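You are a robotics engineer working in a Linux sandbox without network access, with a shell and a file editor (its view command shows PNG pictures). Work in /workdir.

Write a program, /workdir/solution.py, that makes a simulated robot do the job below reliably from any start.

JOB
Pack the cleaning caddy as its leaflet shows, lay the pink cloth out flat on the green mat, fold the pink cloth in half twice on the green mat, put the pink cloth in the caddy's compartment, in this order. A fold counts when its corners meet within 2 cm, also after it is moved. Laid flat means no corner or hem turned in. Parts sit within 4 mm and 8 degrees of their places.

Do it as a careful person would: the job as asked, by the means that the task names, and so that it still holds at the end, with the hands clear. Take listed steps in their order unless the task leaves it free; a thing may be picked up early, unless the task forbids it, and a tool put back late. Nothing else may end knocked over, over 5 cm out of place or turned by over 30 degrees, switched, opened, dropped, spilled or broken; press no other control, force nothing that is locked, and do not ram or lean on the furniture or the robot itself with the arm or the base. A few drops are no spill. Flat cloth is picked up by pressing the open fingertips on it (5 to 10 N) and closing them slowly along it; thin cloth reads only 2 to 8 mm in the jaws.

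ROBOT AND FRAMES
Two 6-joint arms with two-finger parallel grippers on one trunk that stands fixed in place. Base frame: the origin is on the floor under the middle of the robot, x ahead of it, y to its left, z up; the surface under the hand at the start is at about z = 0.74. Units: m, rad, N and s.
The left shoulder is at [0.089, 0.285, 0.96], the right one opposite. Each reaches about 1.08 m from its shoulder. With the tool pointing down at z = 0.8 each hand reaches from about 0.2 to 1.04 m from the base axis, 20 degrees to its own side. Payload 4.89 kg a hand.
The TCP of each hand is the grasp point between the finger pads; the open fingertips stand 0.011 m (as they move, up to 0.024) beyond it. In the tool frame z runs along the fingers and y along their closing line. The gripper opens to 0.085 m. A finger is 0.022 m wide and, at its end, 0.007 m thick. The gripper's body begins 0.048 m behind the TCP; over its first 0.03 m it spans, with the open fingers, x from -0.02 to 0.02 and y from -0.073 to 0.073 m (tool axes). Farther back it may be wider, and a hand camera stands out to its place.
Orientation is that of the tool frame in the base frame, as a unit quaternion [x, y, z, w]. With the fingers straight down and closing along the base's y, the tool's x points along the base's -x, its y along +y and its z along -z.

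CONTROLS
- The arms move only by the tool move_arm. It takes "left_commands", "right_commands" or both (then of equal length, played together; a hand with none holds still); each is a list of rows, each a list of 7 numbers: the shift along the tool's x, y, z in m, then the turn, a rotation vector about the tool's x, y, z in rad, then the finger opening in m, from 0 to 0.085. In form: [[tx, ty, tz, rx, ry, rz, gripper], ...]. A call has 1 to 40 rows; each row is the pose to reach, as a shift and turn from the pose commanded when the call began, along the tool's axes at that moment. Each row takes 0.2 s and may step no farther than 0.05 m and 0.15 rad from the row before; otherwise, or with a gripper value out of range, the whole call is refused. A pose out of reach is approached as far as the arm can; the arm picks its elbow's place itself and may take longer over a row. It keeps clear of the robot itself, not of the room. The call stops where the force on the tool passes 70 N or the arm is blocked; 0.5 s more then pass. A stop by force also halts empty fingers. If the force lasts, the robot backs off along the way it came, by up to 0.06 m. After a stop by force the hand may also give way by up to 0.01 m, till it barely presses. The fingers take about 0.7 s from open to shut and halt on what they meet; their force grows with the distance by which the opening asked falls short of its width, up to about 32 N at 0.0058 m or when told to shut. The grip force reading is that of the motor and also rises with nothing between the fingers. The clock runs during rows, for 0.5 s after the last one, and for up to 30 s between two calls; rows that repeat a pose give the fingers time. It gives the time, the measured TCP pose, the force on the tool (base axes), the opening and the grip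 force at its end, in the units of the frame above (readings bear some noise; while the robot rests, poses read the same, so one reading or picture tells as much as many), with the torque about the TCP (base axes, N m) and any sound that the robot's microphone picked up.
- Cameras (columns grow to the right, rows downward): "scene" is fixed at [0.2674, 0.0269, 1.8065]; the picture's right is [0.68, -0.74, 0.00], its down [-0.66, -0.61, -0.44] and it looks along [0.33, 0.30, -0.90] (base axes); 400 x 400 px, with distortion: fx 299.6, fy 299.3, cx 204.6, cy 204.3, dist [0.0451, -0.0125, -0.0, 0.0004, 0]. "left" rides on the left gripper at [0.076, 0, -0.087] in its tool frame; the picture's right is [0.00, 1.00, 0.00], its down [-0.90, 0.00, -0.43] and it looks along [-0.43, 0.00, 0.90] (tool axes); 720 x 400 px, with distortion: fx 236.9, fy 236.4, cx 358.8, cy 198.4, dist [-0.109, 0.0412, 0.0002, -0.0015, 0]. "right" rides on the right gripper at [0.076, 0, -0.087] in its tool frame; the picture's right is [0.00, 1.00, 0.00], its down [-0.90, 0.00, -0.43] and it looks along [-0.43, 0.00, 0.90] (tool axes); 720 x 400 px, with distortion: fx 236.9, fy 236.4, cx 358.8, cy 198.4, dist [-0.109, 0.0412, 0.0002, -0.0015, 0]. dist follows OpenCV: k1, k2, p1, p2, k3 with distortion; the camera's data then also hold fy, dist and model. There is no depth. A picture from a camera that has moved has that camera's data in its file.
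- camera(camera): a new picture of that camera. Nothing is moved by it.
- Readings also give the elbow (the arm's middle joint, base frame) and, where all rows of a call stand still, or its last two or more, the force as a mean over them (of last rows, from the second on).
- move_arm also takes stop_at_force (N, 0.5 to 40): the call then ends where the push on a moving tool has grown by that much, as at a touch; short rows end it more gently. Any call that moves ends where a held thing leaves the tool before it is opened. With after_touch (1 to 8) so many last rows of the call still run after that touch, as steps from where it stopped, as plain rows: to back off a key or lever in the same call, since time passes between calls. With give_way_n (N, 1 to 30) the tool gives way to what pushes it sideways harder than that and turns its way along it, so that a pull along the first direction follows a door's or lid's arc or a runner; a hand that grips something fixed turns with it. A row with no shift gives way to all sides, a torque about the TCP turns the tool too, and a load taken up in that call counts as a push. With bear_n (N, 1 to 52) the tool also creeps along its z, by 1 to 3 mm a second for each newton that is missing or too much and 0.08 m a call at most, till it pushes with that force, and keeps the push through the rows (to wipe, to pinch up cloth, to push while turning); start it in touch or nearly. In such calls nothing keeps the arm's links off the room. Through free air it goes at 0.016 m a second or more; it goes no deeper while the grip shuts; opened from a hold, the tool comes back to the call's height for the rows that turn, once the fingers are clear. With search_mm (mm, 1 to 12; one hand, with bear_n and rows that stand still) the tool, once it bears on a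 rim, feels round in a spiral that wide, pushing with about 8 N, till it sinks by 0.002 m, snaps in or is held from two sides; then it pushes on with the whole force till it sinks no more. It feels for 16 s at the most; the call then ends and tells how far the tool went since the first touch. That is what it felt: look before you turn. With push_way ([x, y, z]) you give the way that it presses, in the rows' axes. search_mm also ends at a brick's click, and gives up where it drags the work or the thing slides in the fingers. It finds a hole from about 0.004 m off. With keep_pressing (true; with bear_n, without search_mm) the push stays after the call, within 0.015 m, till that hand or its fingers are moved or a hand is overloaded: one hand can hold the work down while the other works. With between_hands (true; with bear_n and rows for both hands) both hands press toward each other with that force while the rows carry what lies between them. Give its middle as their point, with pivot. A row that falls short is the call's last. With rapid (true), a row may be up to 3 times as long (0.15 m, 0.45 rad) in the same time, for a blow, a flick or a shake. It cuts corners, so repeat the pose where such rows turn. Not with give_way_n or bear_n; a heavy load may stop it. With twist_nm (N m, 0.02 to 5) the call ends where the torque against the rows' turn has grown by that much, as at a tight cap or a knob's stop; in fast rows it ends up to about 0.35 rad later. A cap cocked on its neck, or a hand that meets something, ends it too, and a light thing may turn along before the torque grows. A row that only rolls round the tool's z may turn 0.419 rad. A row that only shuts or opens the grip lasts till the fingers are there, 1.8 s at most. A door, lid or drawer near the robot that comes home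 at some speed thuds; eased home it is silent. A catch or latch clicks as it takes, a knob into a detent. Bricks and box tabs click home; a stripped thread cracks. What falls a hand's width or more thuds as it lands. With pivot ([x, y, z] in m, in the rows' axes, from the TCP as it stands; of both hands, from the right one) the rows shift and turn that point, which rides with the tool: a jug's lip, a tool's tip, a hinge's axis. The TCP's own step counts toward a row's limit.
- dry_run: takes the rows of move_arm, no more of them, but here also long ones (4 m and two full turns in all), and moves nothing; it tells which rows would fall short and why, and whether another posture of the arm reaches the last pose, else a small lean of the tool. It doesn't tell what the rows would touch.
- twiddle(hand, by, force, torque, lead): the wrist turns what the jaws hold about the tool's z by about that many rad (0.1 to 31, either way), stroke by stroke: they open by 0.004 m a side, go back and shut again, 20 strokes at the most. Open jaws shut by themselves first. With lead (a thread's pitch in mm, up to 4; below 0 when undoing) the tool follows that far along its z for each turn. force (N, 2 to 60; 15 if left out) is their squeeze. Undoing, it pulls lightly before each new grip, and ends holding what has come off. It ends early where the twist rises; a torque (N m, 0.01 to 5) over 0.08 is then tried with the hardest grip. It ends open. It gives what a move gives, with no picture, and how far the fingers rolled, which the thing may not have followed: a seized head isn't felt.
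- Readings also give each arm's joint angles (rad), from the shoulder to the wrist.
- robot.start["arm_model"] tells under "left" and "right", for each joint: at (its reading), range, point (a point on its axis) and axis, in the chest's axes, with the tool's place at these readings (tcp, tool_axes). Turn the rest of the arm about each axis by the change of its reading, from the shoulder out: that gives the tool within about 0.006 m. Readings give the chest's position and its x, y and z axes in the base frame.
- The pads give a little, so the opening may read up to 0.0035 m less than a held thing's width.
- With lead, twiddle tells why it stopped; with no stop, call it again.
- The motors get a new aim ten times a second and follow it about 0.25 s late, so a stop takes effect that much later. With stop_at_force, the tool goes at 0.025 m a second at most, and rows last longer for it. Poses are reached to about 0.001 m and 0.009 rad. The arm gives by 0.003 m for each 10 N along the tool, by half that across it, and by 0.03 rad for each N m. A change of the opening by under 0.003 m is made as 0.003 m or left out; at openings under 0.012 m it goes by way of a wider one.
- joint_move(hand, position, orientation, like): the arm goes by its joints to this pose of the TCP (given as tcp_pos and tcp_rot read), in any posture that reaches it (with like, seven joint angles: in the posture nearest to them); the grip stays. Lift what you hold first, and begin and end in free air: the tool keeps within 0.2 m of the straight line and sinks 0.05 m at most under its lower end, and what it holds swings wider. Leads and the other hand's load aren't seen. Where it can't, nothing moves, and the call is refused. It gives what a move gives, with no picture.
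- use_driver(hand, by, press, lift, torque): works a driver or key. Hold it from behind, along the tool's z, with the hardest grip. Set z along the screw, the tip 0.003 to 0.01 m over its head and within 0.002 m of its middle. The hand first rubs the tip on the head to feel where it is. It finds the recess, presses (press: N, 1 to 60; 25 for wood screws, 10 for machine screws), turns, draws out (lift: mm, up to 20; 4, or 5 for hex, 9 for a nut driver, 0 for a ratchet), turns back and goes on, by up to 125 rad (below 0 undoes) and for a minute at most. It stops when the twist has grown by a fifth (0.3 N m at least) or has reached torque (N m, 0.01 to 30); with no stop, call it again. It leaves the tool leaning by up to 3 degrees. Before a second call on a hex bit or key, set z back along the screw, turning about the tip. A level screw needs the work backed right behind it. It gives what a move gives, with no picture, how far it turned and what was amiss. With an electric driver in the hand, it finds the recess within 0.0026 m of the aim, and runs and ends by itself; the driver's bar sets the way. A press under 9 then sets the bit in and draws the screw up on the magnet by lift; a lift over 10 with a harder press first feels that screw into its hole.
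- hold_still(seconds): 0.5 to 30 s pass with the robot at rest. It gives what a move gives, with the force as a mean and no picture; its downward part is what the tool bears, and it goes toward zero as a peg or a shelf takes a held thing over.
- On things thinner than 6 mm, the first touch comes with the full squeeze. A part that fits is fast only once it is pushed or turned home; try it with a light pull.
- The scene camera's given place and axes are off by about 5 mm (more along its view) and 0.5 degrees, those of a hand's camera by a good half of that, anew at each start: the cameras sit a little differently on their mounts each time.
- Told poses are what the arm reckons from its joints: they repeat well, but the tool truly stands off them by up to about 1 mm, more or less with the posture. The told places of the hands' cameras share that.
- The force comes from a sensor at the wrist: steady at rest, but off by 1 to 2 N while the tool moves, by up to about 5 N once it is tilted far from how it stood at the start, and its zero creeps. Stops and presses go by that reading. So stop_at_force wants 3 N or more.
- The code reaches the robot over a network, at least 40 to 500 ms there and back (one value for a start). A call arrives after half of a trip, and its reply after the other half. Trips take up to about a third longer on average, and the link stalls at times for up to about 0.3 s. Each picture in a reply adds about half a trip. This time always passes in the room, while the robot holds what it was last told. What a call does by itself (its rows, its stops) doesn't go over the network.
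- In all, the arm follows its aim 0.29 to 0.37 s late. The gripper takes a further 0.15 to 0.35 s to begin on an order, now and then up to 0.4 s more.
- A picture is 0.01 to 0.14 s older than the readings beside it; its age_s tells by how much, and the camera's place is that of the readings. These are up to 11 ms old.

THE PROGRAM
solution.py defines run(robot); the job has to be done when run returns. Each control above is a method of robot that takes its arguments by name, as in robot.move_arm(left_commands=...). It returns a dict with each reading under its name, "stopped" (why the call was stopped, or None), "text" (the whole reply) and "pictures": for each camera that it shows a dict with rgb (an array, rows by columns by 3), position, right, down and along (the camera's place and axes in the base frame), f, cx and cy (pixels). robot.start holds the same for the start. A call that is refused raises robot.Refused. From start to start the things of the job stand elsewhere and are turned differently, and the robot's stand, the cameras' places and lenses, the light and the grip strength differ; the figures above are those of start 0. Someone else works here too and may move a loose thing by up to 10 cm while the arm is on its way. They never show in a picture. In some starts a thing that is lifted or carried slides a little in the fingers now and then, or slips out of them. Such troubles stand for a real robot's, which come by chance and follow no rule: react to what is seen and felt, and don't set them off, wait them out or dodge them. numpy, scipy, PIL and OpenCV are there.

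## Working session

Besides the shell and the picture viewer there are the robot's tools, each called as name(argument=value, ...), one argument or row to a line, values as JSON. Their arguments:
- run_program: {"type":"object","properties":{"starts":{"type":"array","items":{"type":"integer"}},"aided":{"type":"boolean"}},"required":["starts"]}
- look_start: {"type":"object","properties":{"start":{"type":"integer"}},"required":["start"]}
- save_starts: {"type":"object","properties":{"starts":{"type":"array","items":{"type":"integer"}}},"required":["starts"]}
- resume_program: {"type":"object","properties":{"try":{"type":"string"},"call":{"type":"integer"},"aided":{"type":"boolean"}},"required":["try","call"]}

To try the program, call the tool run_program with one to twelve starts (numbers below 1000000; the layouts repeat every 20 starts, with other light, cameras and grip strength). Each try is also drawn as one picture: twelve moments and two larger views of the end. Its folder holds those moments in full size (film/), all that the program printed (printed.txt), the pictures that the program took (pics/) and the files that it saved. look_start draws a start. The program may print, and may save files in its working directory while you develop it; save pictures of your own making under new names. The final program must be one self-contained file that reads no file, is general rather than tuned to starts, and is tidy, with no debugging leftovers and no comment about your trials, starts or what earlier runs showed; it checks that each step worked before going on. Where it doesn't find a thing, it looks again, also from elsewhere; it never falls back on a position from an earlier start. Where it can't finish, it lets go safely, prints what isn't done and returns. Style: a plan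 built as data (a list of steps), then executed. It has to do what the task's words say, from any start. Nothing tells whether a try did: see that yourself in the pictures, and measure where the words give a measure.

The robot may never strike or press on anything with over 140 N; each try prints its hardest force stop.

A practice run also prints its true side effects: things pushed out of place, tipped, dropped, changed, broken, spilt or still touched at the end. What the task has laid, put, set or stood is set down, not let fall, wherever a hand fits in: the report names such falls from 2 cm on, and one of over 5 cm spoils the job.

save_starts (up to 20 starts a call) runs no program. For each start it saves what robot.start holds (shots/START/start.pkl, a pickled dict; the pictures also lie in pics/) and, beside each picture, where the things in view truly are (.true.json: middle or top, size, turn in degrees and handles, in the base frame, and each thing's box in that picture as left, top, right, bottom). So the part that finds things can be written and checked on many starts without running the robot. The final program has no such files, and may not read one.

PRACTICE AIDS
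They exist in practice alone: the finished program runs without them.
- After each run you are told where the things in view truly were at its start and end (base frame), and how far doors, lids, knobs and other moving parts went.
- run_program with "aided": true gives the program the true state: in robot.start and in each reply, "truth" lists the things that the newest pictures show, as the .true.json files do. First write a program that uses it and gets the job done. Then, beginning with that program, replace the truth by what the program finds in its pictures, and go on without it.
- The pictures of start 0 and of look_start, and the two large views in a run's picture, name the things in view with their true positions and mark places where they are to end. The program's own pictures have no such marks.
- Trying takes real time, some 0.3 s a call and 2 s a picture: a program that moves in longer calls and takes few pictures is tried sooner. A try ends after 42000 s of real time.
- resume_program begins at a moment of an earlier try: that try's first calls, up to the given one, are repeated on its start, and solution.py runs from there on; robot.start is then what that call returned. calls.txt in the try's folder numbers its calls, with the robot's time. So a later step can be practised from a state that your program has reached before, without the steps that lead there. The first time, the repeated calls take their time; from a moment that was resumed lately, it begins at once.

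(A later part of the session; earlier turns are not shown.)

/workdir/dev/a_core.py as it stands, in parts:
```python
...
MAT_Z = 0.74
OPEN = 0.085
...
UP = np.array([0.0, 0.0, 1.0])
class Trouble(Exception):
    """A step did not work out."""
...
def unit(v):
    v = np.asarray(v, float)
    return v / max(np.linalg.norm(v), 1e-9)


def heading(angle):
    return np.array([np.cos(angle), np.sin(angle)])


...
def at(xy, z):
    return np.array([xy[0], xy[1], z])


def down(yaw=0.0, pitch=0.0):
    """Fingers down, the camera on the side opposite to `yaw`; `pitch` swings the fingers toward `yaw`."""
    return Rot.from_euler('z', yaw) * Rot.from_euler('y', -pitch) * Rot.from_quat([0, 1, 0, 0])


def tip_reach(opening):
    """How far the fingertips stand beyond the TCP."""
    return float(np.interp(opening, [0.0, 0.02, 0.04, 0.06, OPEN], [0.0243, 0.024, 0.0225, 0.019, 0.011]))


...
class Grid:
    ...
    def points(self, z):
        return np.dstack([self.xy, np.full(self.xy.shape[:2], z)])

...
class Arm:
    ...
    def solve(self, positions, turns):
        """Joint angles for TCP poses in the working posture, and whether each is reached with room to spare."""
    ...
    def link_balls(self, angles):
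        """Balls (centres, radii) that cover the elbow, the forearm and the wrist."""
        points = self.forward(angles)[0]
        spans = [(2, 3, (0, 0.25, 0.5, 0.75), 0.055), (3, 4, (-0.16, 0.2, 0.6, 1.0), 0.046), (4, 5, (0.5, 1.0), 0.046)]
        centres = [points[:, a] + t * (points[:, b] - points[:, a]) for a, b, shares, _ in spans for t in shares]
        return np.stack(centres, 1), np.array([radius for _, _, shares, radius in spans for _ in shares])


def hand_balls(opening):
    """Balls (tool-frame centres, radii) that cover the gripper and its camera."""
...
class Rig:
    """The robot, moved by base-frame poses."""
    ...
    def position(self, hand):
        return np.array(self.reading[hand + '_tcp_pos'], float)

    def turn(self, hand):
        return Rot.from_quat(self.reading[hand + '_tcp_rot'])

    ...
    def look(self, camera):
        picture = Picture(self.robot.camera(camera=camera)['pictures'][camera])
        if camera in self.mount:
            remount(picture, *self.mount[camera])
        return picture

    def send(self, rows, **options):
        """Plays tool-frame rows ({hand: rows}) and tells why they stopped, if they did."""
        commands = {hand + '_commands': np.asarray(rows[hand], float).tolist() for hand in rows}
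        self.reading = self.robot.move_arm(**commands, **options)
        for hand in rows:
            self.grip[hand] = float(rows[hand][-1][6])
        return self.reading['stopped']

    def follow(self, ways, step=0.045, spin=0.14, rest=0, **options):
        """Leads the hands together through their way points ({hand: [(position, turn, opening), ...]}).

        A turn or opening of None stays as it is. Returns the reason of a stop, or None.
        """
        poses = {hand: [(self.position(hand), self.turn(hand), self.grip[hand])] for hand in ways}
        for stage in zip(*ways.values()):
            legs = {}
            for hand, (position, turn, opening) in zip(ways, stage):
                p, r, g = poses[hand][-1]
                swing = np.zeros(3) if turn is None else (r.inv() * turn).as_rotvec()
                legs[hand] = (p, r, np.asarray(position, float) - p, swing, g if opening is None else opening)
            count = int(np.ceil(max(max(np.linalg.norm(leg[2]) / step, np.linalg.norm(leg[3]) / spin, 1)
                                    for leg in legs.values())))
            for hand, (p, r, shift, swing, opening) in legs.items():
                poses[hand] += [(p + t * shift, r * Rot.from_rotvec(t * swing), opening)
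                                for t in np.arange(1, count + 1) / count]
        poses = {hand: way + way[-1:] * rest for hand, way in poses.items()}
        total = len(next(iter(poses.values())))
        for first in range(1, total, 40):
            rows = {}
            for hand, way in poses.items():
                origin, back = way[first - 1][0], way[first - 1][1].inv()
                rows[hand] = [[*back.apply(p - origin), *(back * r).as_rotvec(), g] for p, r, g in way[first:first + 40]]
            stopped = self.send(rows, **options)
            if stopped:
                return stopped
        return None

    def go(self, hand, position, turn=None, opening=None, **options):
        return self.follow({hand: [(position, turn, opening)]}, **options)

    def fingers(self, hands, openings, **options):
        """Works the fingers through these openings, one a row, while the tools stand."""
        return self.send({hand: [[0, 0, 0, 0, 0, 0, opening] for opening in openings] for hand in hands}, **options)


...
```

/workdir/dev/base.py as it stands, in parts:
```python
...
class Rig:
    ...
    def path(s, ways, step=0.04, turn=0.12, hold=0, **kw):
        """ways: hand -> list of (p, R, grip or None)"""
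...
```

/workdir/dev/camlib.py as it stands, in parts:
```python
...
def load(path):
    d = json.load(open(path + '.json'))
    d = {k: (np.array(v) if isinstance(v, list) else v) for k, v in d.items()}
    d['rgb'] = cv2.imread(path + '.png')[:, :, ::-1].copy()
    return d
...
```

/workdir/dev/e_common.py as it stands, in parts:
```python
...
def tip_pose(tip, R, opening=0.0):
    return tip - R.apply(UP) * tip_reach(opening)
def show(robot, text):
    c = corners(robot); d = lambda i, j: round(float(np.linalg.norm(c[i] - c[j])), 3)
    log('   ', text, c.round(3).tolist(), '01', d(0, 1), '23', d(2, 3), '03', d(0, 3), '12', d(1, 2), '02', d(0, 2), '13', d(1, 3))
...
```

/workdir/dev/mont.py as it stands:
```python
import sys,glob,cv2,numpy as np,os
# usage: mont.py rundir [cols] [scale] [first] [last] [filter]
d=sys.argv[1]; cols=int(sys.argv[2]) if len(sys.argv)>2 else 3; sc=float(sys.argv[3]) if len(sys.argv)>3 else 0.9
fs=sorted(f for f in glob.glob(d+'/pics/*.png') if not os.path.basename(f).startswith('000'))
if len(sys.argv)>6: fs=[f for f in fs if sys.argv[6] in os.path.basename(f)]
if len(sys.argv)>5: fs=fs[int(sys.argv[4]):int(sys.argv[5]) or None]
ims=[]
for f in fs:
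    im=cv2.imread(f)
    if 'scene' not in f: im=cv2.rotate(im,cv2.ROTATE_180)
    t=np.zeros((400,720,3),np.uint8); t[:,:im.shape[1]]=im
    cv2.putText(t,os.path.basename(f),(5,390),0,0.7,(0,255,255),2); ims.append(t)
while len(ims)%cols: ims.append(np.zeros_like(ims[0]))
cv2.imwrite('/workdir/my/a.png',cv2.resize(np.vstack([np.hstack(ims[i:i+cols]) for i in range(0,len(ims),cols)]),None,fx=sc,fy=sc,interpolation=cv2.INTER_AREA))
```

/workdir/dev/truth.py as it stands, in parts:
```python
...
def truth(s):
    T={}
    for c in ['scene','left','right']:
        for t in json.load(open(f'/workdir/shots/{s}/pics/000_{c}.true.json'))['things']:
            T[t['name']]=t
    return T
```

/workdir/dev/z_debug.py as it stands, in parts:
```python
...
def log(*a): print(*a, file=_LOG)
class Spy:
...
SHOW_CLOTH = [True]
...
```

```bash
cd /workdir && cat runs/015_start19/log.txt | cut -c1-320; python dev/mont.py runs/015_start19 4 0.55 2 0
```

```text
#1 pic left
#2 t=167.1 l[0.5271, -0.0758, 0.7689] F[0.5, 0.1, -0.1] w0.0656  (7s)
#3 pic left
#4 t=173.7 l[0.5447, -0.0596, 0.767] F[-0.5, -1.4, 7.0] w0.0166 bear_n=7  (95s)
    swept [[0.543, -0.069, 0.744], [0.538, -0.059, 0.744], [0.537, -0.063, 0.755], [0.54, -0.067, 0.756]] 01 0.011 23 0.005 03 0.013 12 0.012 02 0.014 13 0.015
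#5 pic left
#6 t=175.8 l[0.5459, -0.0587, 0.7676] F[1.6, 0.8, 6.4] w0.0051  (38s)
    pinched [[0.55, -0.065, 0.744], [0.541, -0.057, 0.742], [0.542, -0.059, 0.763], [0.546, -0.062, 0.757]] 01 0.012 23 0.008 03 0.014 12 0.021 02 0.021 13 0.017
#7 t=179.1 l[0.6175, 0.0094, 0.9667] F[0.5, 0.0, -0.5] w0.0035  (63s)
    up [[0.621, 0.003, 0.943], [0.523, -0.005, 0.753], [0.615, 0.009, 0.964], [0.617, 0.006, 0.956]] 01 0.214 23 0.009 03 0.014 12 0.231 02 0.023 13 0.224
#8 pic left
#9 t=183.5 l[0.7343, 0.3909, 0.9693] F[0.2, 0.1, -0.2] w0.0035  (60s)
    over [[0.738, 0.384, 0.946], [0.639, 0.368, 0.758], [0.732, 0.391, 0.966], [0.735, 0.387, 0.959]] 01 0.213 23 0.009 03 0.014 12 0.229 02 0.022 13 0.224
#10 pic scene
#11 t=187.8 l[0.6237, 0.2885, 0.7776] F[1.0, 0.2, 1.0] w0.0035  (52s)
    laid [[0.628, 0.282, 0.754], [0.598, 0.346, 0.757], [0.622, 0.288, 0.775], [0.624, 0.285, 0.767]] 01 0.071 23 0.009 03 0.014 12 0.065 02 0.023 13 0.067
#12 pic left
#13 t=189.4 l[0.6132, 0.278, 0.7771] F[1.1, 0.4, -0.3] w0.0406  (21s)
    opened [[0.604, 0.261, 0.746], [0.593, 0.342, 0.756], [0.597, 0.265, 0.776], [0.599, 0.263, 0.754]] 01 0.082 23 0.022 03 0.01 12 0.08 02 0.031 13 0.079
#14 pic left
#15 t=192.1 l[0.6395, 0.3239, 0.9597] F[0.6, 0.0, -0.6] w0.0851  (17s)
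    left [[0.604, 0.261, 0.746], [0.593, 0.342, 0.756], [0.591, 0.259, 0.753], [0.599, 0.263, 0.754]] 01 0.082 23 0.009 03 0.01 12 0.083 02 0.015 13 0.079
#16 pic left
```

View /workdir/my/a.png

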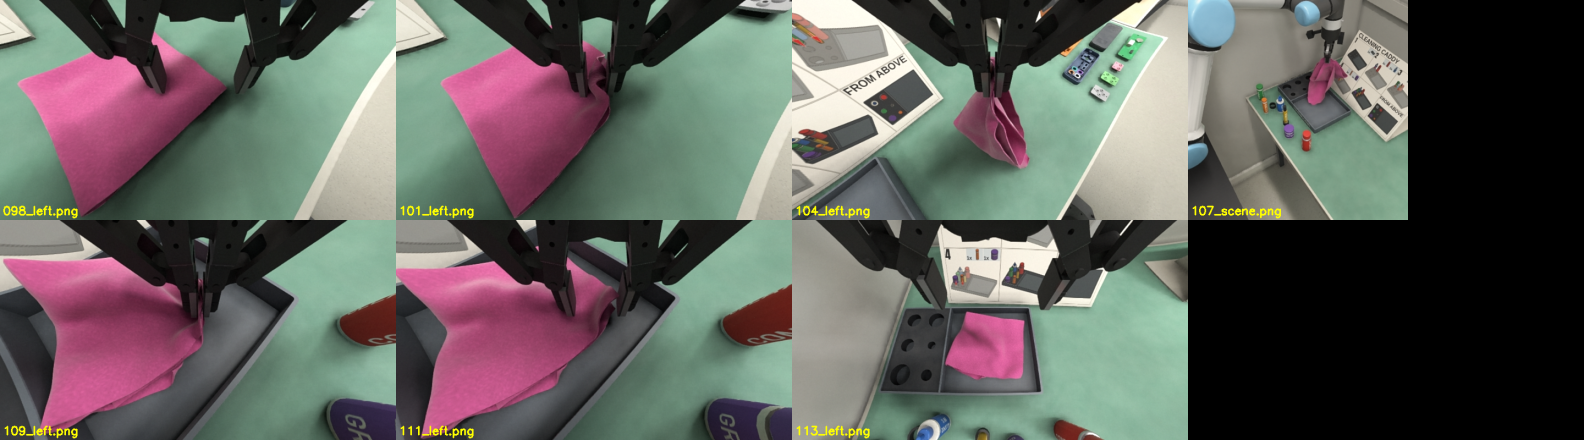

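```bash
cd /workdir && cat > dev/e4.py <<'EOF'
def run(robot):
    robot = Spy(robot); rig = Rig(robot); SHOW_CLOTH[0] = False
    rig.grip = {'left': 0.03, 'right': 0.03}
    mid = np.array([0.57, -0.03]); k = np.pi / 2
    rig.look('left'); show(robot, 'fold2')
    edge = np.array([0.578, 0.051]); out = heading(k + 0.05); th = 0.7
    R0 = down(0.05)
    R = Rot.from_rotvec(th * np.cross(UP, at(out, 0))) * R0
    n = at(-out * np.cos(th), np.sin(th))
    pose = lambda u, w: tip_pose(at(edge + u * out, MAT_Z + 0.002 + 0.007 * np.sin(th)) + n * w / 2, R, w)
    rig.follow({'left': [(pose(0.02, 0.05) + [0, 0, 0.06], R, 0.05), (pose(0.015, 0.05), R, 0.05), (pose(0.002, 0.05), R, 0.05)]})
    rig.look('left'); show(robot, 'at')
    rig.follow({'left': [(pose(0.002 - 0.02 * t, 0.05 - 0.034 * t), R, 0.05 - 0.034 * t) for t in np.linspace(0, 1, 9)[1:]]}); show(robot, 'swept'); rig.look('left')
    rig.fingers(['left'], [0.01, 0, 0]); show(robot, 'pinched'); rig.look('left')
    box = np.array([0.66, 0.323]); p = edge
    rig.follow({'left': [(at(p - 0.05 * out, 0.86), R0, None), (at(p - 0.08 * out, 0.94), None, None)]}, step=0.02); show(robot, 'up'); rig.look('left')
    rig.follow({'left': [(at(box + [0.085, 0], 0.94), down(k), None)]}, step=0.03, rest=2); show(robot, 'over'); rig.look('scene')
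    R2 = Rot.from_euler('y', -0.4) * down(k)
    rig.follow({'left': [(at(box + [0.085, 0], 0.90), None, None), (at(box + [0.045, 0], 0.875), None, None), (tip_pose(at(box + [-0.045, 0], 0.762), R2), R2, None)]}, step=0.02, rest=1); show(robot, 'laid'); rig.look('left')
    rig.fingers(['left'], [0.03]); show(robot, 'opened')
    rig.follow({'left': [(rig.position('left') - 0.08 * rig.turn('left').apply(UP), None, None), (at(box + [-0.02, 0], 0.96), down(), OPEN)]}); show(robot, 'left'); rig.look('left')
EOF
cat dev/a_core.py dev/z_debug.py dev/e_common.py dev/e4.py > solution.py
```

```text
(no output)
```

resume_program(
  try="runs/011_start19",
  call=70,
  aided=true,
)

```text
start 19: the program ran to its end; ended at 190 s after 16 calls; force stops 0; side effects: none; picture: runs/016_start19/film.png
truly, at the start (base frame, m): alcohol bottle middle [0.504, 0.42, 0.789], turned -70.0 degrees; contact cleaner can middle [0.488, 0.181, 0.792], turned -43.0 degrees; swab tube middle [0.46, 0.535, 0.785], turned 162.0 degrees; flux pen middle [0.483, 0.339, 0.799], turned -90.0 degrees; grease pot middle [0.463, 0.277, 0.765], turned -107.0 degrees; solder tube middle [0.44, 0.449, 0.783], turned -91.0 degrees; pink cloth middle [0.655, -0.044, 0.758], its own corners [[0.617, -0.074, 0.741], [0.6, 0.005, 0.75], [0.568, -0.04, 0.752], [0.794, -0.105, 0.753]], 25% lying open; green mat top [0.748, -0.062, 0.74], turned 90.0 degrees; caddy's compartment top [0.66, 0.323, 0.745], turned 90.0 degrees; direction contact pad middle [0.473, -0.3, 0.75], turned -90.0 degrees; cleaning caddy middle [0.66, 0.385, 0.755], turned -90.0 degrees; menu key middle [0.723, -0.265, 0.747], turned -90.0 degrees; direction key middle [0.663, -0.315, 0.747], turned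 -90.0 degrees; front shell middle [0.563, -0.365, 0.752], turned -90.0 degrees; menu key middle [0.723, -0.315, 0.747], turned -90.0 degrees; button contact pad middle [0.473, -0.375, 0.75], turned -90.0 degrees
truly, at the end (base frame, m): alcohol bottle middle [0.504, 0.42, 0.789], turned -70.0 degrees; contact cleaner can middle [0.488, 0.181, 0.792], turned -43.0 degrees; swab tube middle [0.46, 0.535, 0.785], turned 162.0 degrees; flux pen middle [0.483, 0.339, 0.799], turned -90.0 degrees; grease pot middle [0.463, 0.277, 0.765], turned -107.0 degrees; solder tube middle [0.44, 0.449, 0.783], turned -91.0 degrees; pink cloth middle [0.676, 0.325, 0.752], its own corners [[0.742, 0.259, 0.747], [0.733, 0.256, 0.746], [0.745, 0.247, 0.751], [0.749, 0.259, 0.749]], 25% lying open; green mat top [0.748, -0.062, 0.74], turned 90.0 degrees; caddy's compartment top [0.66, 0.323, 0.745], turned 90.0 degrees; button contact pad middle [0.473, -0.375, 0.75], turned -90.0 degrees; direction contact pad middle [0.473, -0.3, 0.75], turned -90.0 degrees; menu contact pad middle [0.473, -0.445, 0.75], turned -90.0 degrees; front shell middle [0.563, -0.365, 0.752], turned -90.0 degrees; cleaning caddy middle [0.66, 0.385, 0.755], turned -90.0 degrees; leaflet middle [0.886, 0.23, 0.873], turned -91.0 degrees; direction key middle [0.663, -0.315, 0.747], turned -90.0 degrees
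```

```bash
cd /workdir && cat runs/016_start19/log.txt | cut -c1-320; python dev/mont.py runs/016_start19 4 0.55 2 0
```

```text
#1 pic left
    fold2 [[0.519, -0.089, 0.742], [0.515, -0.081, 0.741], [0.507, -0.092, 0.749], [0.513, -0.093, 0.747]] 01 0.009 23 0.006 03 0.009 12 0.016 02 0.014 13 0.014
#2 t=167.2 l[0.5774, 0.0471, 0.7777] F[0.4, -0.2, -0.1] w0.0496  (11s)
#3 pic left
    at [[0.519, -0.089, 0.742], [0.515, -0.081, 0.741], [0.507, -0.092, 0.749], [0.513, -0.093, 0.747]] 01 0.009 23 0.006 03 0.009 12 0.016 02 0.014 13 0.014
#4 t=170.0 l[0.5783, 0.0426, 0.7705] F[0.5, 0.3, -0.3] w0.0163  (20s)
    swept [[0.521, -0.1, 0.742], [0.517, -0.092, 0.741], [0.509, -0.103, 0.748], [0.515, -0.104, 0.746]] 01 0.009 23 0.006 03 0.008 12 0.015 02 0.014 13 0.013
#5 pic left
#6 t=172.1 l[0.5782, 0.0427, 0.7705] F[0.3, 0.1, -0.4] w0.0038  (19s)
    pinched [[0.522, -0.103, 0.742], [0.517, -0.095, 0.741], [0.51, -0.107, 0.749], [0.515, -0.108, 0.747]] 01 0.009 23 0.005 03 0.01 12 0.016 02 0.014 13 0.014
#7 pic left
#8 t=175.4 l[0.5812, -0.0286, 0.94] F[0.4, 0.2, -0.9] w0.0035  (38s)
    up [[0.518, -0.015, 0.778], [0.521, -0.008, 0.782], [0.519, -0.048, 0.781], [0.518, -0.027, 0.775]] 01 0.009 23 0.022 03 0.012 12 0.04 02 0.033 13 0.02
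#9 pic left
#10 t=179.7 l[0.7457, 0.3229, 0.941] F[0.1, 0.2, -0.4] w0.0035  (61s)
    over [[0.73, 0.26, 0.779], [0.725, 0.261, 0.783], [0.764, 0.257, 0.783], [0.741, 0.258, 0.777]] 01 0.006 23 0.024 03 0.011 12 0.039 02 0.034 13 0.017
#11 pic scene
#12 t=183.6 l[0.6052, 0.3229, 0.7852] F[1.6, -0.4, -0.3] w0.0032  (45s)
    laid [[0.742, 0.259, 0.747], [0.733, 0.256, 0.746], [0.744, 0.247, 0.753], [0.748, 0.259, 0.749]] 01 0.01 23 0.013 03 0.006 12 0.016 02 0.014 13 0.016
#13 pic left
#14 t=185.5 l[0.6053, 0.3229, 0.7852] F[1.7, 0.0, -0.3] w0.0304  (13s)
    opened [[0.742, 0.259, 0.747], [0.733, 0.256, 0.746], [0.745, 0.247, 0.751], [0.749, 0.259, 0.749]] 01 0.01 23 0.013 03 0.007 12 0.016 02 0.013 13 0.017
#15 t=189.2 l[0.639, 0.3227, 0.9593] F[0.3, 0.1, -0.6] w0.0851  (8s)
    left [[0.742, 0.259, 0.747], [0.733, 0.256, 0.746], [0.745, 0.247, 0.751], [0.749, 0.259, 0.749]] 01 0.01 23 0.013 03 0.007 12 0.016 02 0.013 13 0.017
#16 pic left
```

View /workdir/my/a.png

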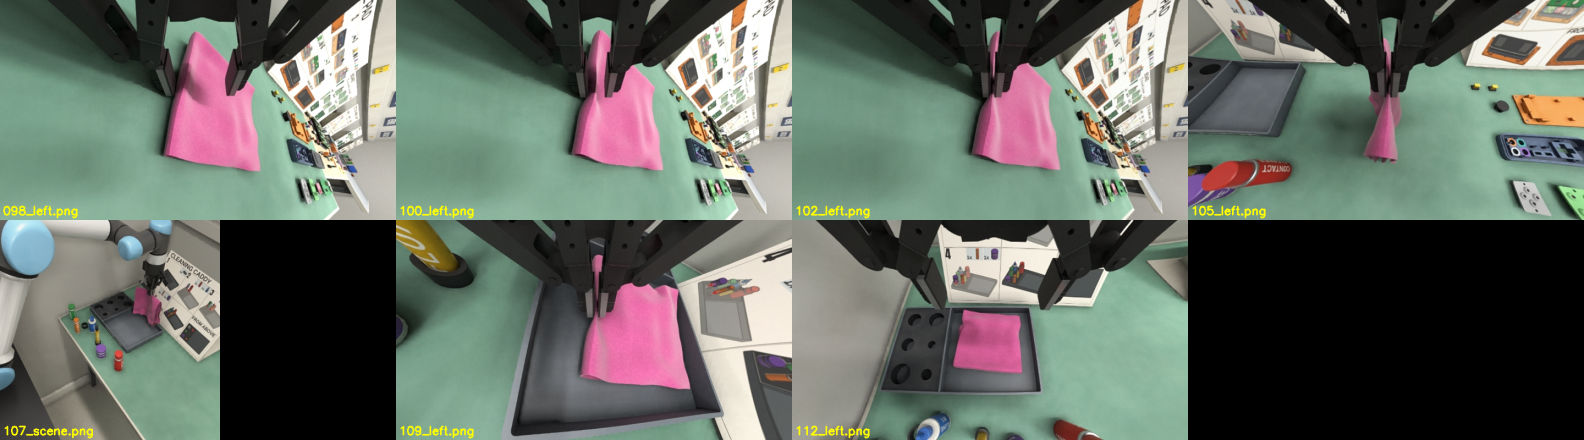

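```bash
cd /workdir && cat > dev/t4.py <<'EOF'
import sys; sys.path.insert(0,'dev')
from camlib import *
import json
names=['alcohol bottle','contact cleaner can','swab tube','flux pen','grease pot','solder tube']
ims=[]
for s in [1,2,3,5,6,7,9,12]:
    c=load(f'shots/{s}/pics/000_left')
    im=cv2.rotate(c['rgb'][:,:,::-1],cv2.ROTATE_180)[100:400,100:620]
    im=np.ascontiguousarray(im); cv2.putText(im,str(s),(5,20),0,0.7,(0,255,255),2); ims.append(im)
ims.append(np.zeros_like(ims[0]))
cv2.imwrite('my/a.png',np.vstack([np.hstack(ims[i:i+3]) for i in range(0,9,3)]))
for s in range(20):
    T={}
    for cam in ['scene','right','left']:
        for t in json.load(open(f'shots/{s}/pics/000_{cam}.true.json'))['things']: T[t['name']]=t
    o=np.array(T['cleaning caddy']['centre'][:2])-[0.71,0.435]
    print(s,o.round(3),T['cleaning caddy']['yaw'],*[(np.array(T[n]['centre'][:2])-o).round(3) if n in T else None for n in names])
EOF
python dev/t4.py
```

```text
0 [0. 0.] -90.0 [0.468 0.598] [0.588 0.187] [0.496 0.525] [0.533 0.389] [0.545 0.267] [0.561 0.494]
1 [0. 0.] -90.0 [0.556 0.574] [0.526 0.287] [0.489 0.531] [0.533 0.389] [0.519 0.069] [0.729 0.187]
2 [0. 0.] -90.0 [0.548 0.44 ] [0.542 0.143] [0.501 0.555] [0.533 0.389] [0.53  0.285] [0.477 0.499]
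3 [-0.05 -0.05] -90.0 [0.559 0.224] [0.6  0.11] [0.542 0.565] [0.533 0.389] [0.496 0.163] [0.498 0.316]
4 [0.   0.05] -90.0 [0.559 0.558] [0.557 0.164] [0.552 0.457] [0.533 0.389] [0.47  0.229] [0.494 0.344]Traceback (most recent call last):
  File "/workdir/dev/t4.py", line 16, in <module>
    o=np.array(T['cleaning caddy']['centre'][:2])-[0.71,0.435]
               ~^^^^^^^^^^^^^^^^^^
KeyError: 'cleaning caddy'
```

View /workdir/my/a.png

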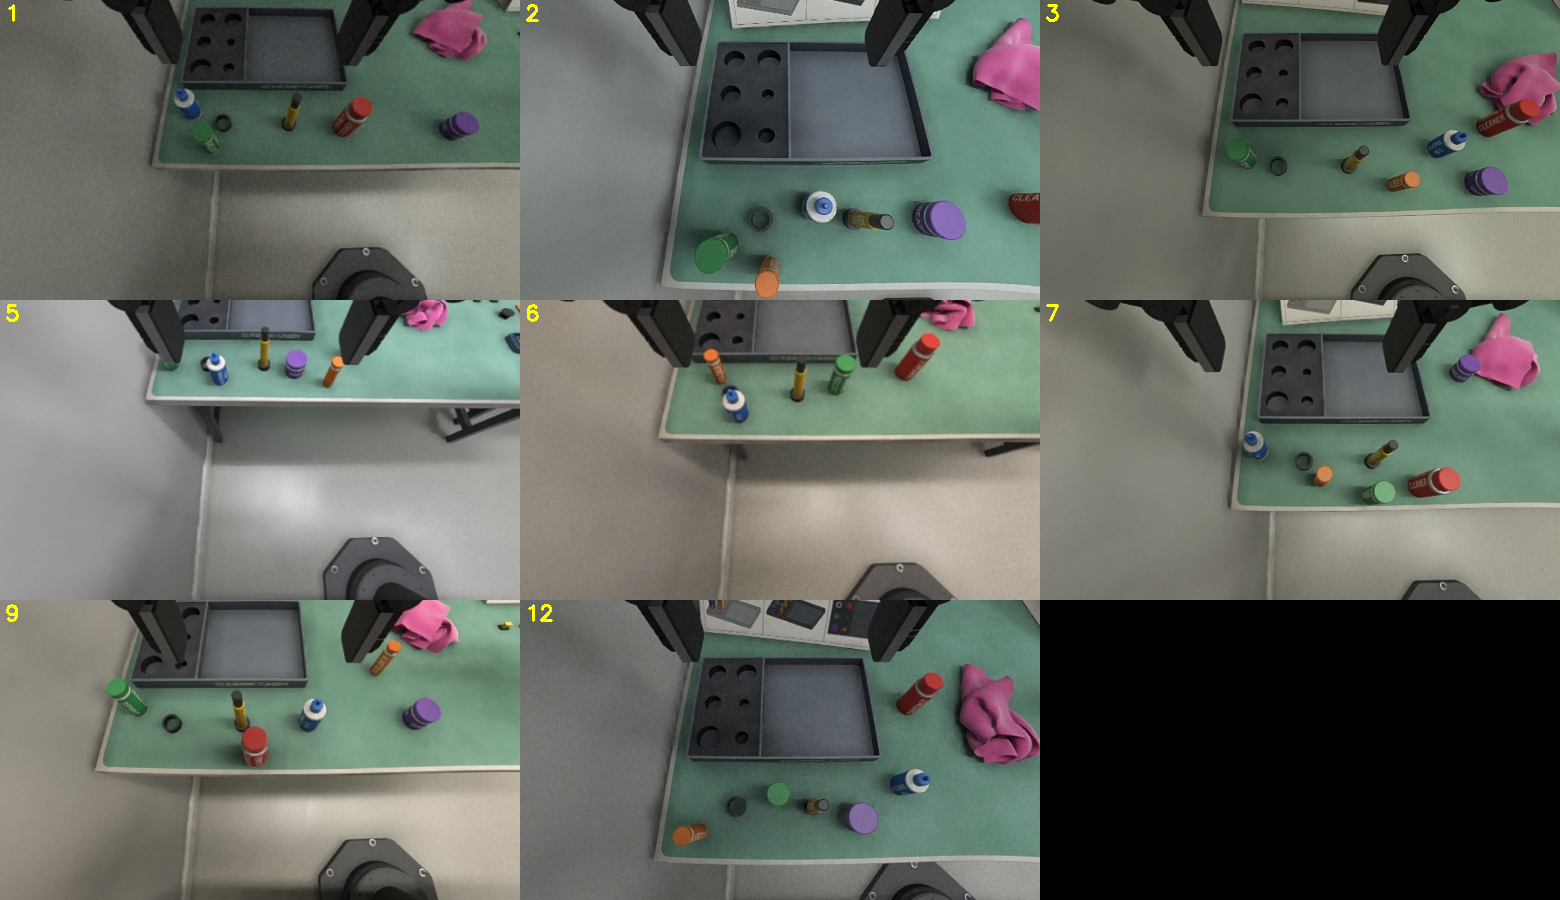

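```bash
cd /workdir && python - <<'EOF'
import re
s=open('dev/a_core.py').read()
old=s[s.index("    def follow(self"):s.index("    def go(self")]
new='''    def trace(self, ways, step=0.045, spin=0.14):
        """Cuts way points ({hand: [(position, turn, opening), ...]}) into short steps, in time with each other.

        A turn or opening of None stays as it is. Each list begins with the hand's present pose.
        """
        poses = {hand: [(self.position(hand), self.turn(hand), self.grip[hand])] for hand in ways}
        for stage in zip(*ways.values()):
            legs, count = {}, 1
            for hand, (position, turn, opening) in zip(ways, stage):
                p, r, g = poses[hand][-1]
                yaw, tilt, swing, tip = split_turn(r, r if turn is None else turn)
                legs[hand] = (p, np.asarray(position, float) - p, yaw, tilt, swing, tip, g if opening is None else opening)
                count = max(count, np.linalg.norm(legs[hand][1]) / step, (abs(swing) + np.linalg.norm(tip)) / spin)
            for hand, (p, shift, yaw, tilt, swing, tip, opening) in legs.items():
                poses[hand] += [(p + t * shift, Rot.from_euler('z', yaw + t * swing) * tilt * Rot.from_rotvec(t * tip), opening)
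                                for t in np.linspace(0, 1, int(np.ceil(count)) + 1)[1:]]
        return poses

    def follow(self, ways, step=0.045, spin=0.14, rest=0, **options):
        """Leads the hands together through their way points. Returns the reason of a stop, or None."""
        poses = {hand: way + way[-1:] * rest for hand, way in self.trace(ways, step, spin).items()}
        first, total = 1, len(next(iter(poses.values())))
        while first < total:
            rows = {}
            for hand, way in poses.items():
                origin, back = way[first - 1][0], way[first - 1][1].inv()
                rows[hand] = np.array([[*back.apply(p - origin), *(back * r).as_rotvec(), g] for p, r, g in way[first:first + 40]])
            turned = np.max([np.linalg.norm(block[:, 3:6], axis=1) for block in rows.values()], axis=0)
            count = int(np.argmax(turned > 2.6)) or len(turned)
            stopped = self.send({hand: block[:count] for hand, block in rows.items()}, **options)
            if stopped:
                return stopped
            first += count
        return None

'''
s=s.replace(old,new)
s=s.replace('''def tip_reach(opening):''','''def yaw_of(turn):
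    across = turn.apply([0, 1, 0])
    return float(np.arctan2(-across[0], across[1]))


def split_turn(start, end):
    """A turn as a swing about the vertical, which never passes the wrist's end stop, and a tipping of the tool."""
    yaws = yaw_of(start), yaw_of(end)
    tilts = [Rot.from_euler('z', -yaw) * turn for yaw, turn in zip(yaws, (start, end))]
    return yaws[0], tilts[0], yaws[1] - yaws[0], (tilts[0].inv() * tilts[1]).as_rotvec()


def tip_reach(opening):''')
open('dev/a_core.py','w').write(s)
EOF
cat > dev/b_room.py <<'EOF'


# ---------------------------------------------------------------- the room

class Cylinder:
    """A round thing: the middle of its foot, its axis, radius and length."""

    def __init__(self, foot, axis, radius, length):
        self.foot, self.axis, self.radius, self.length = np.asarray(foot, float), unit(axis), radius, length

    def distance(self, points):
        along = (points - self.foot) @ self.axis
        radial = np.linalg.norm(points - self.foot - along[..., None] * self.axis, axis=-1) - self.radius
        axial = np.abs(along - self.length / 2) - self.length / 2
        return np.hypot(np.maximum(radial, 0), np.maximum(axial, 0)) + np.minimum(np.maximum(radial, axial), 0)


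class Caddy:
    """The caddy's place: its own x runs from the front to the back, its y toward the wells."""

    HALF = np.array([0.103, 0.165])
    RIM_Z, FOAM_Z, FLOOR_Z = MAT_Z + 0.03, MAT_Z + 0.03, MAT_Z + 0.005
    COMPARTMENT, COMPARTMENT_HALF = np.array([0.0, -0.062]), 0.099

    def __init__(self, middle, yaw):
        self.middle, self.yaw = np.asarray(middle, float), yaw

    def place(self, own):
        own = np.asarray(own, float)
        return self.middle + own[..., :1] * heading(self.yaw) + own[..., 1:2] * heading(self.yaw + np.pi / 2)

    def own(self, xy):
        return (xy[..., :2] - self.middle) @ np.array([heading(self.yaw), heading(self.yaw + np.pi / 2)]).T

    def distance(self, points):
        outside = np.concatenate([np.abs(self.own(points)) - self.HALF, points[..., 2:] - self.RIM_Z], -1)
        return np.linalg.norm(np.maximum(outside, 0), axis=-1) + np.minimum(outside.max(-1), 0)


class Room:
    """What the arms have to keep clear of."""

    def __init__(self, wall_y, boards_x):
        self.wall_y, self.boards_x = wall_y, boards_x
        self.things = {}

    def clearance(self, centres, radii, skip=()):
        """The least gap between the balls of each pose and the room."""
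        x, y, z = np.moveaxis(centres, -1, 0)
        gaps = [self.wall_y - 0.012 - y, z - MAT_Z + 0.004,
                np.maximum(0.95 * (self.boards_x - x) + 0.3 * (z - MAT_Z), z - MAT_Z - 0.28)]
        gaps += [thing.distance(centres) for name, thing in self.things.items() if name not in skip]
        return (np.min(gaps, axis=0) - radii).min(-1)


def body_balls(rig, hand, positions, turns, opening, load=None):
    """The balls of the hand, its load and its arm at these poses, and whether each pose is reached."""
    angles, reached = rig.arms[hand].solve(positions, turns)
    own, radii = hand_balls(opening)
    if load is not None:
        own, radii = np.r_[own, load[0]], np.r_[radii, load[1]]
    centres = np.atleast_2d(positions)[:, None] + own @ np.swapaxes(turns.as_matrix(), -1, -2)
    links, link_radii = rig.arms[hand].link_balls(angles)
    return np.concatenate([centres, links], 1), np.r_[radii, link_radii + 0.015], reached


def room_for(rig, room, hand, positions, turns, opening, load=None, skip=()):
    """The clearance at each of these poses; a pose out of reach has none."""
    centres, radii, reached = body_balls(rig, hand, positions, turns, opening, load)
    return np.where(reached, room.clearance(centres, radii, skip), -1.0)


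def travel(rig, room, hand, position, turn, opening=None, load=None, skip=()):
    """Takes the hand to a pose by the simplest clear way: straight, higher up, or farther from the wall."""
    here, position = rig.position(hand), np.asarray(position, float)
    width = rig.grip[hand] if opening is None else max(opening, rig.grip[hand])
    options = []
    for rise, aside in [(r, a) for a in (0, 0.08, 0.16, 0.25) for r in (0, 0.04, 0.09, 0.15)]:
        level, limit = max(here[2], position[2]) + rise, max(here[1], position[1]) - aside
        way = [(at(here, level), None), ((here[0], min(here[1], limit), level), None),
               ((position[0], min(position[1], limit), level), turn), (at(position, level), turn), (position, turn)]
        way = [(p, r, opening) for i, (p, r) in enumerate(way)
               if i == 2 or np.linalg.norm(np.subtract(p, way[i - 1][0] if i else here)) > 1e-3]
        poses = rig.trace({hand: way}, step=0.02)[hand]
        gaps = room_for(rig, room, hand, np.array([p for p, _, _ in poses]), Rot.concatenate([r for _, r, _ in poses]),
                        width, load, skip)
        options.append((gaps[1:].min() - min(0.012, gaps[0] - 0.002, gaps[-1] - 0.002), way))
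        if options[-1][0] >= 0:
            break
    margin, way = max(options, key=lambda option: option[0])
    if margin < -0.008:
        raise Trouble('no clear way for the %s hand' % hand)
    stopped = rig.follow({hand: way})
    if stopped:
        raise Trouble(stopped)
EOF
cat > dev/e5.py <<'EOF'
from collections import namedtuple
Item = namedtuple('Item', 'name radius height grips well')
ITEMS = [Item('alcohol bottle', 0.017, 0.098, (0.058,), (0.066, 0.130)), Item('contact cleaner can', 0.019, 0.104, (0.07, 0.085), (0.066, 0.072)),
         Item('swab tube', 0.016, 0.09, (0.065, 0.08), (0, 0.130)), Item('flux pen', 0.0085, 0.118, (0.075, 0.1), (0, 0.072)),
         Item('grease pot', 0.022, 0.05, (0.055,), (-0.066, 0.130)), Item('solder tube', 0.0115, 0.086, (0.065, 0.08), (-0.066, 0.072))]
YAWS = np.radians(np.arange(-150, 151, 10))
def choose_grasp(rig, room, item, foot, seat):
    opening = 2 * item.radius + 0.014
    best = None
    for grip in item.grips:
        for pitch in (0, -0.2, -0.35, -0.5, -0.65, -0.8, 0.2, 0.35, 0.5):
            turns = Rot.concatenate([down(yaw, pitch) for yaw in YAWS])
            hold = grip * UP - turns.apply(UP) * (tip_reach(2 * item.radius) - 0.02)
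            gaps = []
            for base, width in ((foot, opening), (seat, 2 * item.radius + 0.008)):
                low = room_for(rig, room, 'left', base + hold, turns, width, skip=[item.name])
                high = room_for(rig, room, 'left', base + hold + 0.14 * UP, turns, width)
                gaps.append(np.minimum(np.minimum(low, high), 0.012))
            score = np.minimum(gaps[0][:, None], gaps[1]) + 0.3 * (gaps[0][:, None] + gaps[1]) - 0.0006 * np.abs(YAWS[:, None] - YAWS) - 0.003 * abs(pitch) - 0.0001 * np.abs(YAWS)
            i, j = np.unravel_index(np.argmax(score), score.shape)
            if best is None or score[i, j] > best[0]:
                best = (score[i, j], grip, pitch, YAWS[i], YAWS[j], gaps[0][i], gaps[1][j], hold[i], hold[j])
    log(item.name, 'grip %.3f pitch %.2f yaws %.2f %.2f gaps %.4f %.4f' % best[1:7])
    return best[1:]
NOTES = []
def shoot(rig, tag):
    pic = rig.robot.camera(camera='left')
    NOTES.append((tag, pic['pictures']['left'], dict(rig.robot.truth), rig.position('left'), rig.turn('left').as_quat(), rig.width('left')))
    pickle.dump(NOTES, open('notes.pkl', 'wb'))
def run(robot):
    robot = Spy(robot); rig = Rig(robot); SHOW_CLOTH[0] = False
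    rig.follow({'left': [((0.6, 0.32, 1.08), down(), OPEN)], 'right': [((0.45, -0.3, 1.05), down(), OPEN)]})
    shoot(rig, 'survey')
    caddy = Caddy(robot.truth['cleaning caddy']['centre'][:2], 0.0)
    room = Room(caddy.middle[1] + 0.213, caddy.middle[0] + 0.125); room.things['caddy'] = caddy
    travel(rig, room, 'left', at(caddy.middle + [-0.07, -0.1], 1.03), down()); shoot(rig, 'survey2')
    def update():
        for it in ITEMS:
            t = robot.truth[it.name]; room.things[it.name] = Cylinder(at(t['centre'], t['foot_top_z'][0]), UP, it.radius, it.height)
    update()
    foam = caddy.place([0, 0.1])
    for d, z, yaw, pitch in [((0.0, -0.1), 0.9, 0, 0), ((-0.02, -0.08), 0.9, -1.57, -0.6), ((0, -0.06), 0.9, 1.57, 0.4), ((-0.08, -0.1), 0.92, -2.5, -0.2)]:
        try: travel(rig, room, 'left', at(foam + d, z), down(yaw, pitch)); shoot(rig, 'calib')
        except Trouble as e: log('calib', e)
    for it in ITEMS:
      try:
        update(); foot = room.things[it.name].foot; seat = at(caddy.place(it.well), Caddy.FLOOR_Z)
        t = time.process_time()
        grip, pitch, y0, y1, g0, g1, h0, h1 = choose_grasp(rig, room, it, foot, seat); log('plan time', time.process_time() - t)
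        opening = 2 * it.radius + 0.014
        R0, R1 = down(y0, pitch), down(y1, pitch)
        back = -0.04 * R0.apply([1, 0, 0]) * [1, 1, 0]
        travel(rig, room, 'left', foot + h0 + (it.height - grip + 0.05) * UP, R0, OPEN); shoot(rig, 'hover ' + it.name)
        update()
        if np.linalg.norm(room.things[it.name].foot - foot) > 0.003:
            log('MOVED', foot, room.things[it.name].foot); foot = room.things[it.name].foot
            grip, pitch, y0, y1, g0, g1, h0, h1 = choose_grasp(rig, room, it, foot, seat); R0, R1 = down(y0, pitch), down(y1, pitch)
            travel(rig, room, 'left', foot + h0 + (it.height - grip + 0.05) * UP, R0, OPEN); shoot(rig, 'hover ' + it.name)
        rig.fingers(['left'], [opening])
        rig.go('left', foot + h0, R0, step=0.025); shoot(rig, 'around ' + it.name)
        rig.fingers(['left'], [2 * it.radius - 0.007])
        tool = rig.turn('left').inv(); own_foot = tool.apply(foot - rig.position('left')); own_foot[1] = 0; own_axis = tool.apply(UP)
        load = (np.array([own_foot + own_axis * z for z in np.linspace(it.radius * 0.6, it.height - it.radius, 4)]), np.full(4, it.radius))
        del room.things[it.name]
        rig.go('left', rig.position('left') + 0.05 * UP, step=0.025); shoot(rig, 'lifted ' + it.name); log('   truth', robot.truth[it.name]['centre'], robot.truth[it.name]['tilt'], 'expected', (rig.position('left') + rig.turn('left').apply(own_foot + own_axis * it.height / 2)).round(4))
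        over = lambda z: at(seat, z) - R1.apply(own_foot)
        travel(rig, room, 'left', over(0.81), R1, load=load); shoot(rig, 'over ' + it.name)
        rig.go('left', over(0.774), R1, step=0.02); shoot(rig, 'near ' + it.name)
        log('   truth', robot.truth[it.name]['centre'], robot.truth[it.name]['tilt'], 'foot', (rig.position('left') + rig.turn('left').apply(own_foot)).round(4), 'seat', seat)
        stop = rig.go('left', over(0.744), R1, step=0.003, stop_at_force=5)
        z = (rig.position('left') + rig.turn('left').apply(own_foot))[2]; log('   foot z %.4f' % z)
        if z > 0.76:
            rig.fingers(['left'], [rig.grip['left']] * 2, bear_n=12, search_mm=5, push_way=rig.turn('left').inv().apply(-UP).tolist())
            log('   after search', (rig.position('left') + rig.turn('left').apply(own_foot)).round(4), rig.reading['text'][:300].replace('\n', ' | '))
        rig.fingers(['left'], [2 * it.radius + 0.008])
        rig.go('left', rig.position('left') + (it.height - grip + 0.05) * UP, step=0.03); shoot(rig, 'done ' + it.name)
        log('   RESULT', it.name, (np.array(robot.truth[it.name]['centre'][:2]) - seat[:2]).round(4), robot.truth[it.name]['foot_top_z'], robot.truth[it.name]['tilt'], 'caddy', robot.truth['cleaning caddy']['centre'], robot.truth['cleaning caddy']['yaw'])
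      except Trouble as e:
        log('TROUBLE', it.name, e); rig.fingers(['left'], [2 * it.radius + 0.01])
    travel(rig, room, 'left', at(caddy.middle + [-0.07, -0.1], 1.03), down(), OPEN); shoot(rig, 'end')
EOF
cat dev/a_core.py dev/b_room.py dev/z_debug.py dev/e5.py > solution.py
```

```text
(no output)
```

run_program(
  starts=[0,3],
  aided=true,
)

```text
start 0: the program ran to its end; ended at 197 s after 115 calls; force stops 0; side effects: none; picture: runs/017_start0/film.png
truly, at the start (base frame, m): alcohol bottle middle [0.468, 0.598, 0.789], turned -179.0 degrees; contact cleaner can middle [0.588, 0.187, 0.792], turned 20.0 degrees; swab tube middle [0.496, 0.525, 0.785], turned 4.0 degrees; flux pen middle [0.533, 0.389, 0.799], turned -90.0 degrees; grease pot middle [0.545, 0.267, 0.765], turned 113.0 degrees; solder tube middle [0.561, 0.494, 0.783], turned -114.0 degrees; pink cloth middle [0.78, 0.014, 0.76], its own corners [[0.758, -0.008, 0.741], [0.719, 0.051, 0.759], [0.707, 0.01, 0.761], [0.876, -0.089, 0.741]], 24% lying open; caddy's compartment top [0.71, 0.373, 0.745], turned 90.0 degrees; direction contact pad middle [0.523, -0.25, 0.75], turned -90.0 degrees; cleaning caddy middle [0.71, 0.435, 0.755], turned -90.0 degrees; menu key middle [0.773, -0.215, 0.747], turned -90.0 degrees; direction key middle [0.713, -0.265, 0.747], turned -90.0 degrees; front shell middle [0.613, -0.315, 0.752], turned -90.0 degrees; button contact pad middle [0.523, -0.325, 0.75], turned -90.0 degrees; menu key middle [0.773, -0.265, 0.747], turned -90.0 degrees
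truly, at the end (base frame, m): alcohol bottle middle [0.776, 0.564, 0.794], turned -179.0 degrees; contact cleaner can middle [0.776, 0.507, 0.797], turned 21.0 degrees; swab tube middle [0.71, 0.565, 0.79], turned 5.0 degrees; flux pen middle [0.71, 0.507, 0.804], turned -91.0 degrees; grease pot middle [0.644, 0.565, 0.77], turned 114.0 degrees; solder tube middle [0.644, 0.507, 0.788], turned -115.0 degrees; pink cloth middle [0.78, 0.014, 0.76], its own corners [[0.758, -0.008, 0.741], [0.719, 0.051, 0.759], [0.707, 0.01, 0.761], [0.876, -0.089, 0.741]], 24% lying open; green mat top [0.798, -0.012, 0.74], turned 90.0 degrees; caddy's compartment top [0.71, 0.373, 0.745], turned 90.0 degrees; button contact pad middle [0.523, -0.325, 0.75], turned -90.0 degrees; direction contact pad middle [0.523, -0.25, 0.75], turned -90.0 degrees; cleaning caddy middle [0.71, 0.435, 0.755], turned -90.0 degrees; menu contact pad middle [0.523, -0.395, 0.75], turned -90.0 degrees; front shell middle [0.613, -0.315, 0.752], turned -90.0 degrees; leaflet middle [0.958, 0.343, 0.873], turned -90.0 degrees; pad circuit board middle [0.523, -0.53, 0.753], turned -90.0 degrees

start 3: the program ran to its end; ended at 202 s after 116 calls; force stops 0; side effects: none; picture: runs/017_start3/film.png
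truly, at the start (base frame, m): alcohol bottle middle [0.509, 0.174, 0.789], turned -70.0 degrees; contact cleaner can middle [0.55, 0.06, 0.792], turned -107.0 degrees; swab tube middle [0.492, 0.515, 0.785], turned 155.0 degrees; flux pen middle [0.483, 0.339, 0.799], turned -90.0 degrees; grease pot middle [0.446, 0.113, 0.765], turned -7.0 degrees; solder tube middle [0.448, 0.266, 0.783], turned -85.0 degrees; pink cloth middle [0.635, -0.038, 0.762], its own corners [[0.591, -0.067, 0.741], [0.586, 0.031, 0.758], [0.577, 0.021, 0.761], [0.727, -0.13, 0.741]], 23% lying open; green mat top [0.748, -0.062, 0.74], turned 90.0 degrees; caddy's compartment top [0.66, 0.323, 0.745], turned 90.0 degrees; menu key middle [0.723, -0.265, 0.747], turned -90.0 degrees; direction key middle [0.663, -0.315, 0.747], turned -90.0 degrees; cleaning caddy middle [0.66, 0.385, 0.755], turned -90.0 degrees; menu key middle [0.723, -0.315, 0.747], turned -90.0 degrees; direction contact pad middle [0.473, -0.3, 0.75], turned -90.0 degrees; front shell middle [0.563, -0.365, 0.752], turned -90.0 degrees; button contact pad middle [0.473, -0.375, 0.75], turned -90.0 degrees
truly, at the end (base frame, m): alcohol bottle middle [0.727, 0.519, 0.794], turned -71.0 degrees; contact cleaner can middle [0.726, 0.461, 0.797], turned -107.0 degrees; swab tube middle [0.661, 0.52, 0.79], turned 155.0 degrees; flux pen middle [0.66, 0.461, 0.804], turned -91.0 degrees; grease pot middle [0.595, 0.521, 0.77], turned -8.0 degrees; solder tube middle [0.594, 0.462, 0.788], turned -84.0 degrees; pink cloth middle [0.635, -0.038, 0.762], its own corners [[0.591, -0.067, 0.741], [0.586, 0.031, 0.758], [0.577, 0.021, 0.761], [0.727, -0.13, 0.741]], 23% lying open; green mat top [0.748, -0.062,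 0.74], turned 90.0 degrees; caddy's compartment top [0.658, 0.328, 0.745], turned 89.0 degrees; direction contact pad middle [0.473, -0.3, 0.75], turned -90.0 degrees; button contact pad middle [0.473, -0.375, 0.75], turned -90.0 degrees; cleaning caddy middle [0.659, 0.39, 0.755], turned -91.0 degrees; front shell middle [0.563, -0.365, 0.752], turned -90.0 degrees; menu contact pad middle [0.473, -0.445, 0.75], turned -90.0 degrees; direction key middle [0.663, -0.315, 0.747], turned -90.0 degrees; menu key middle [0.723, -0.315, 0.747], turned -90.0 degrees
```

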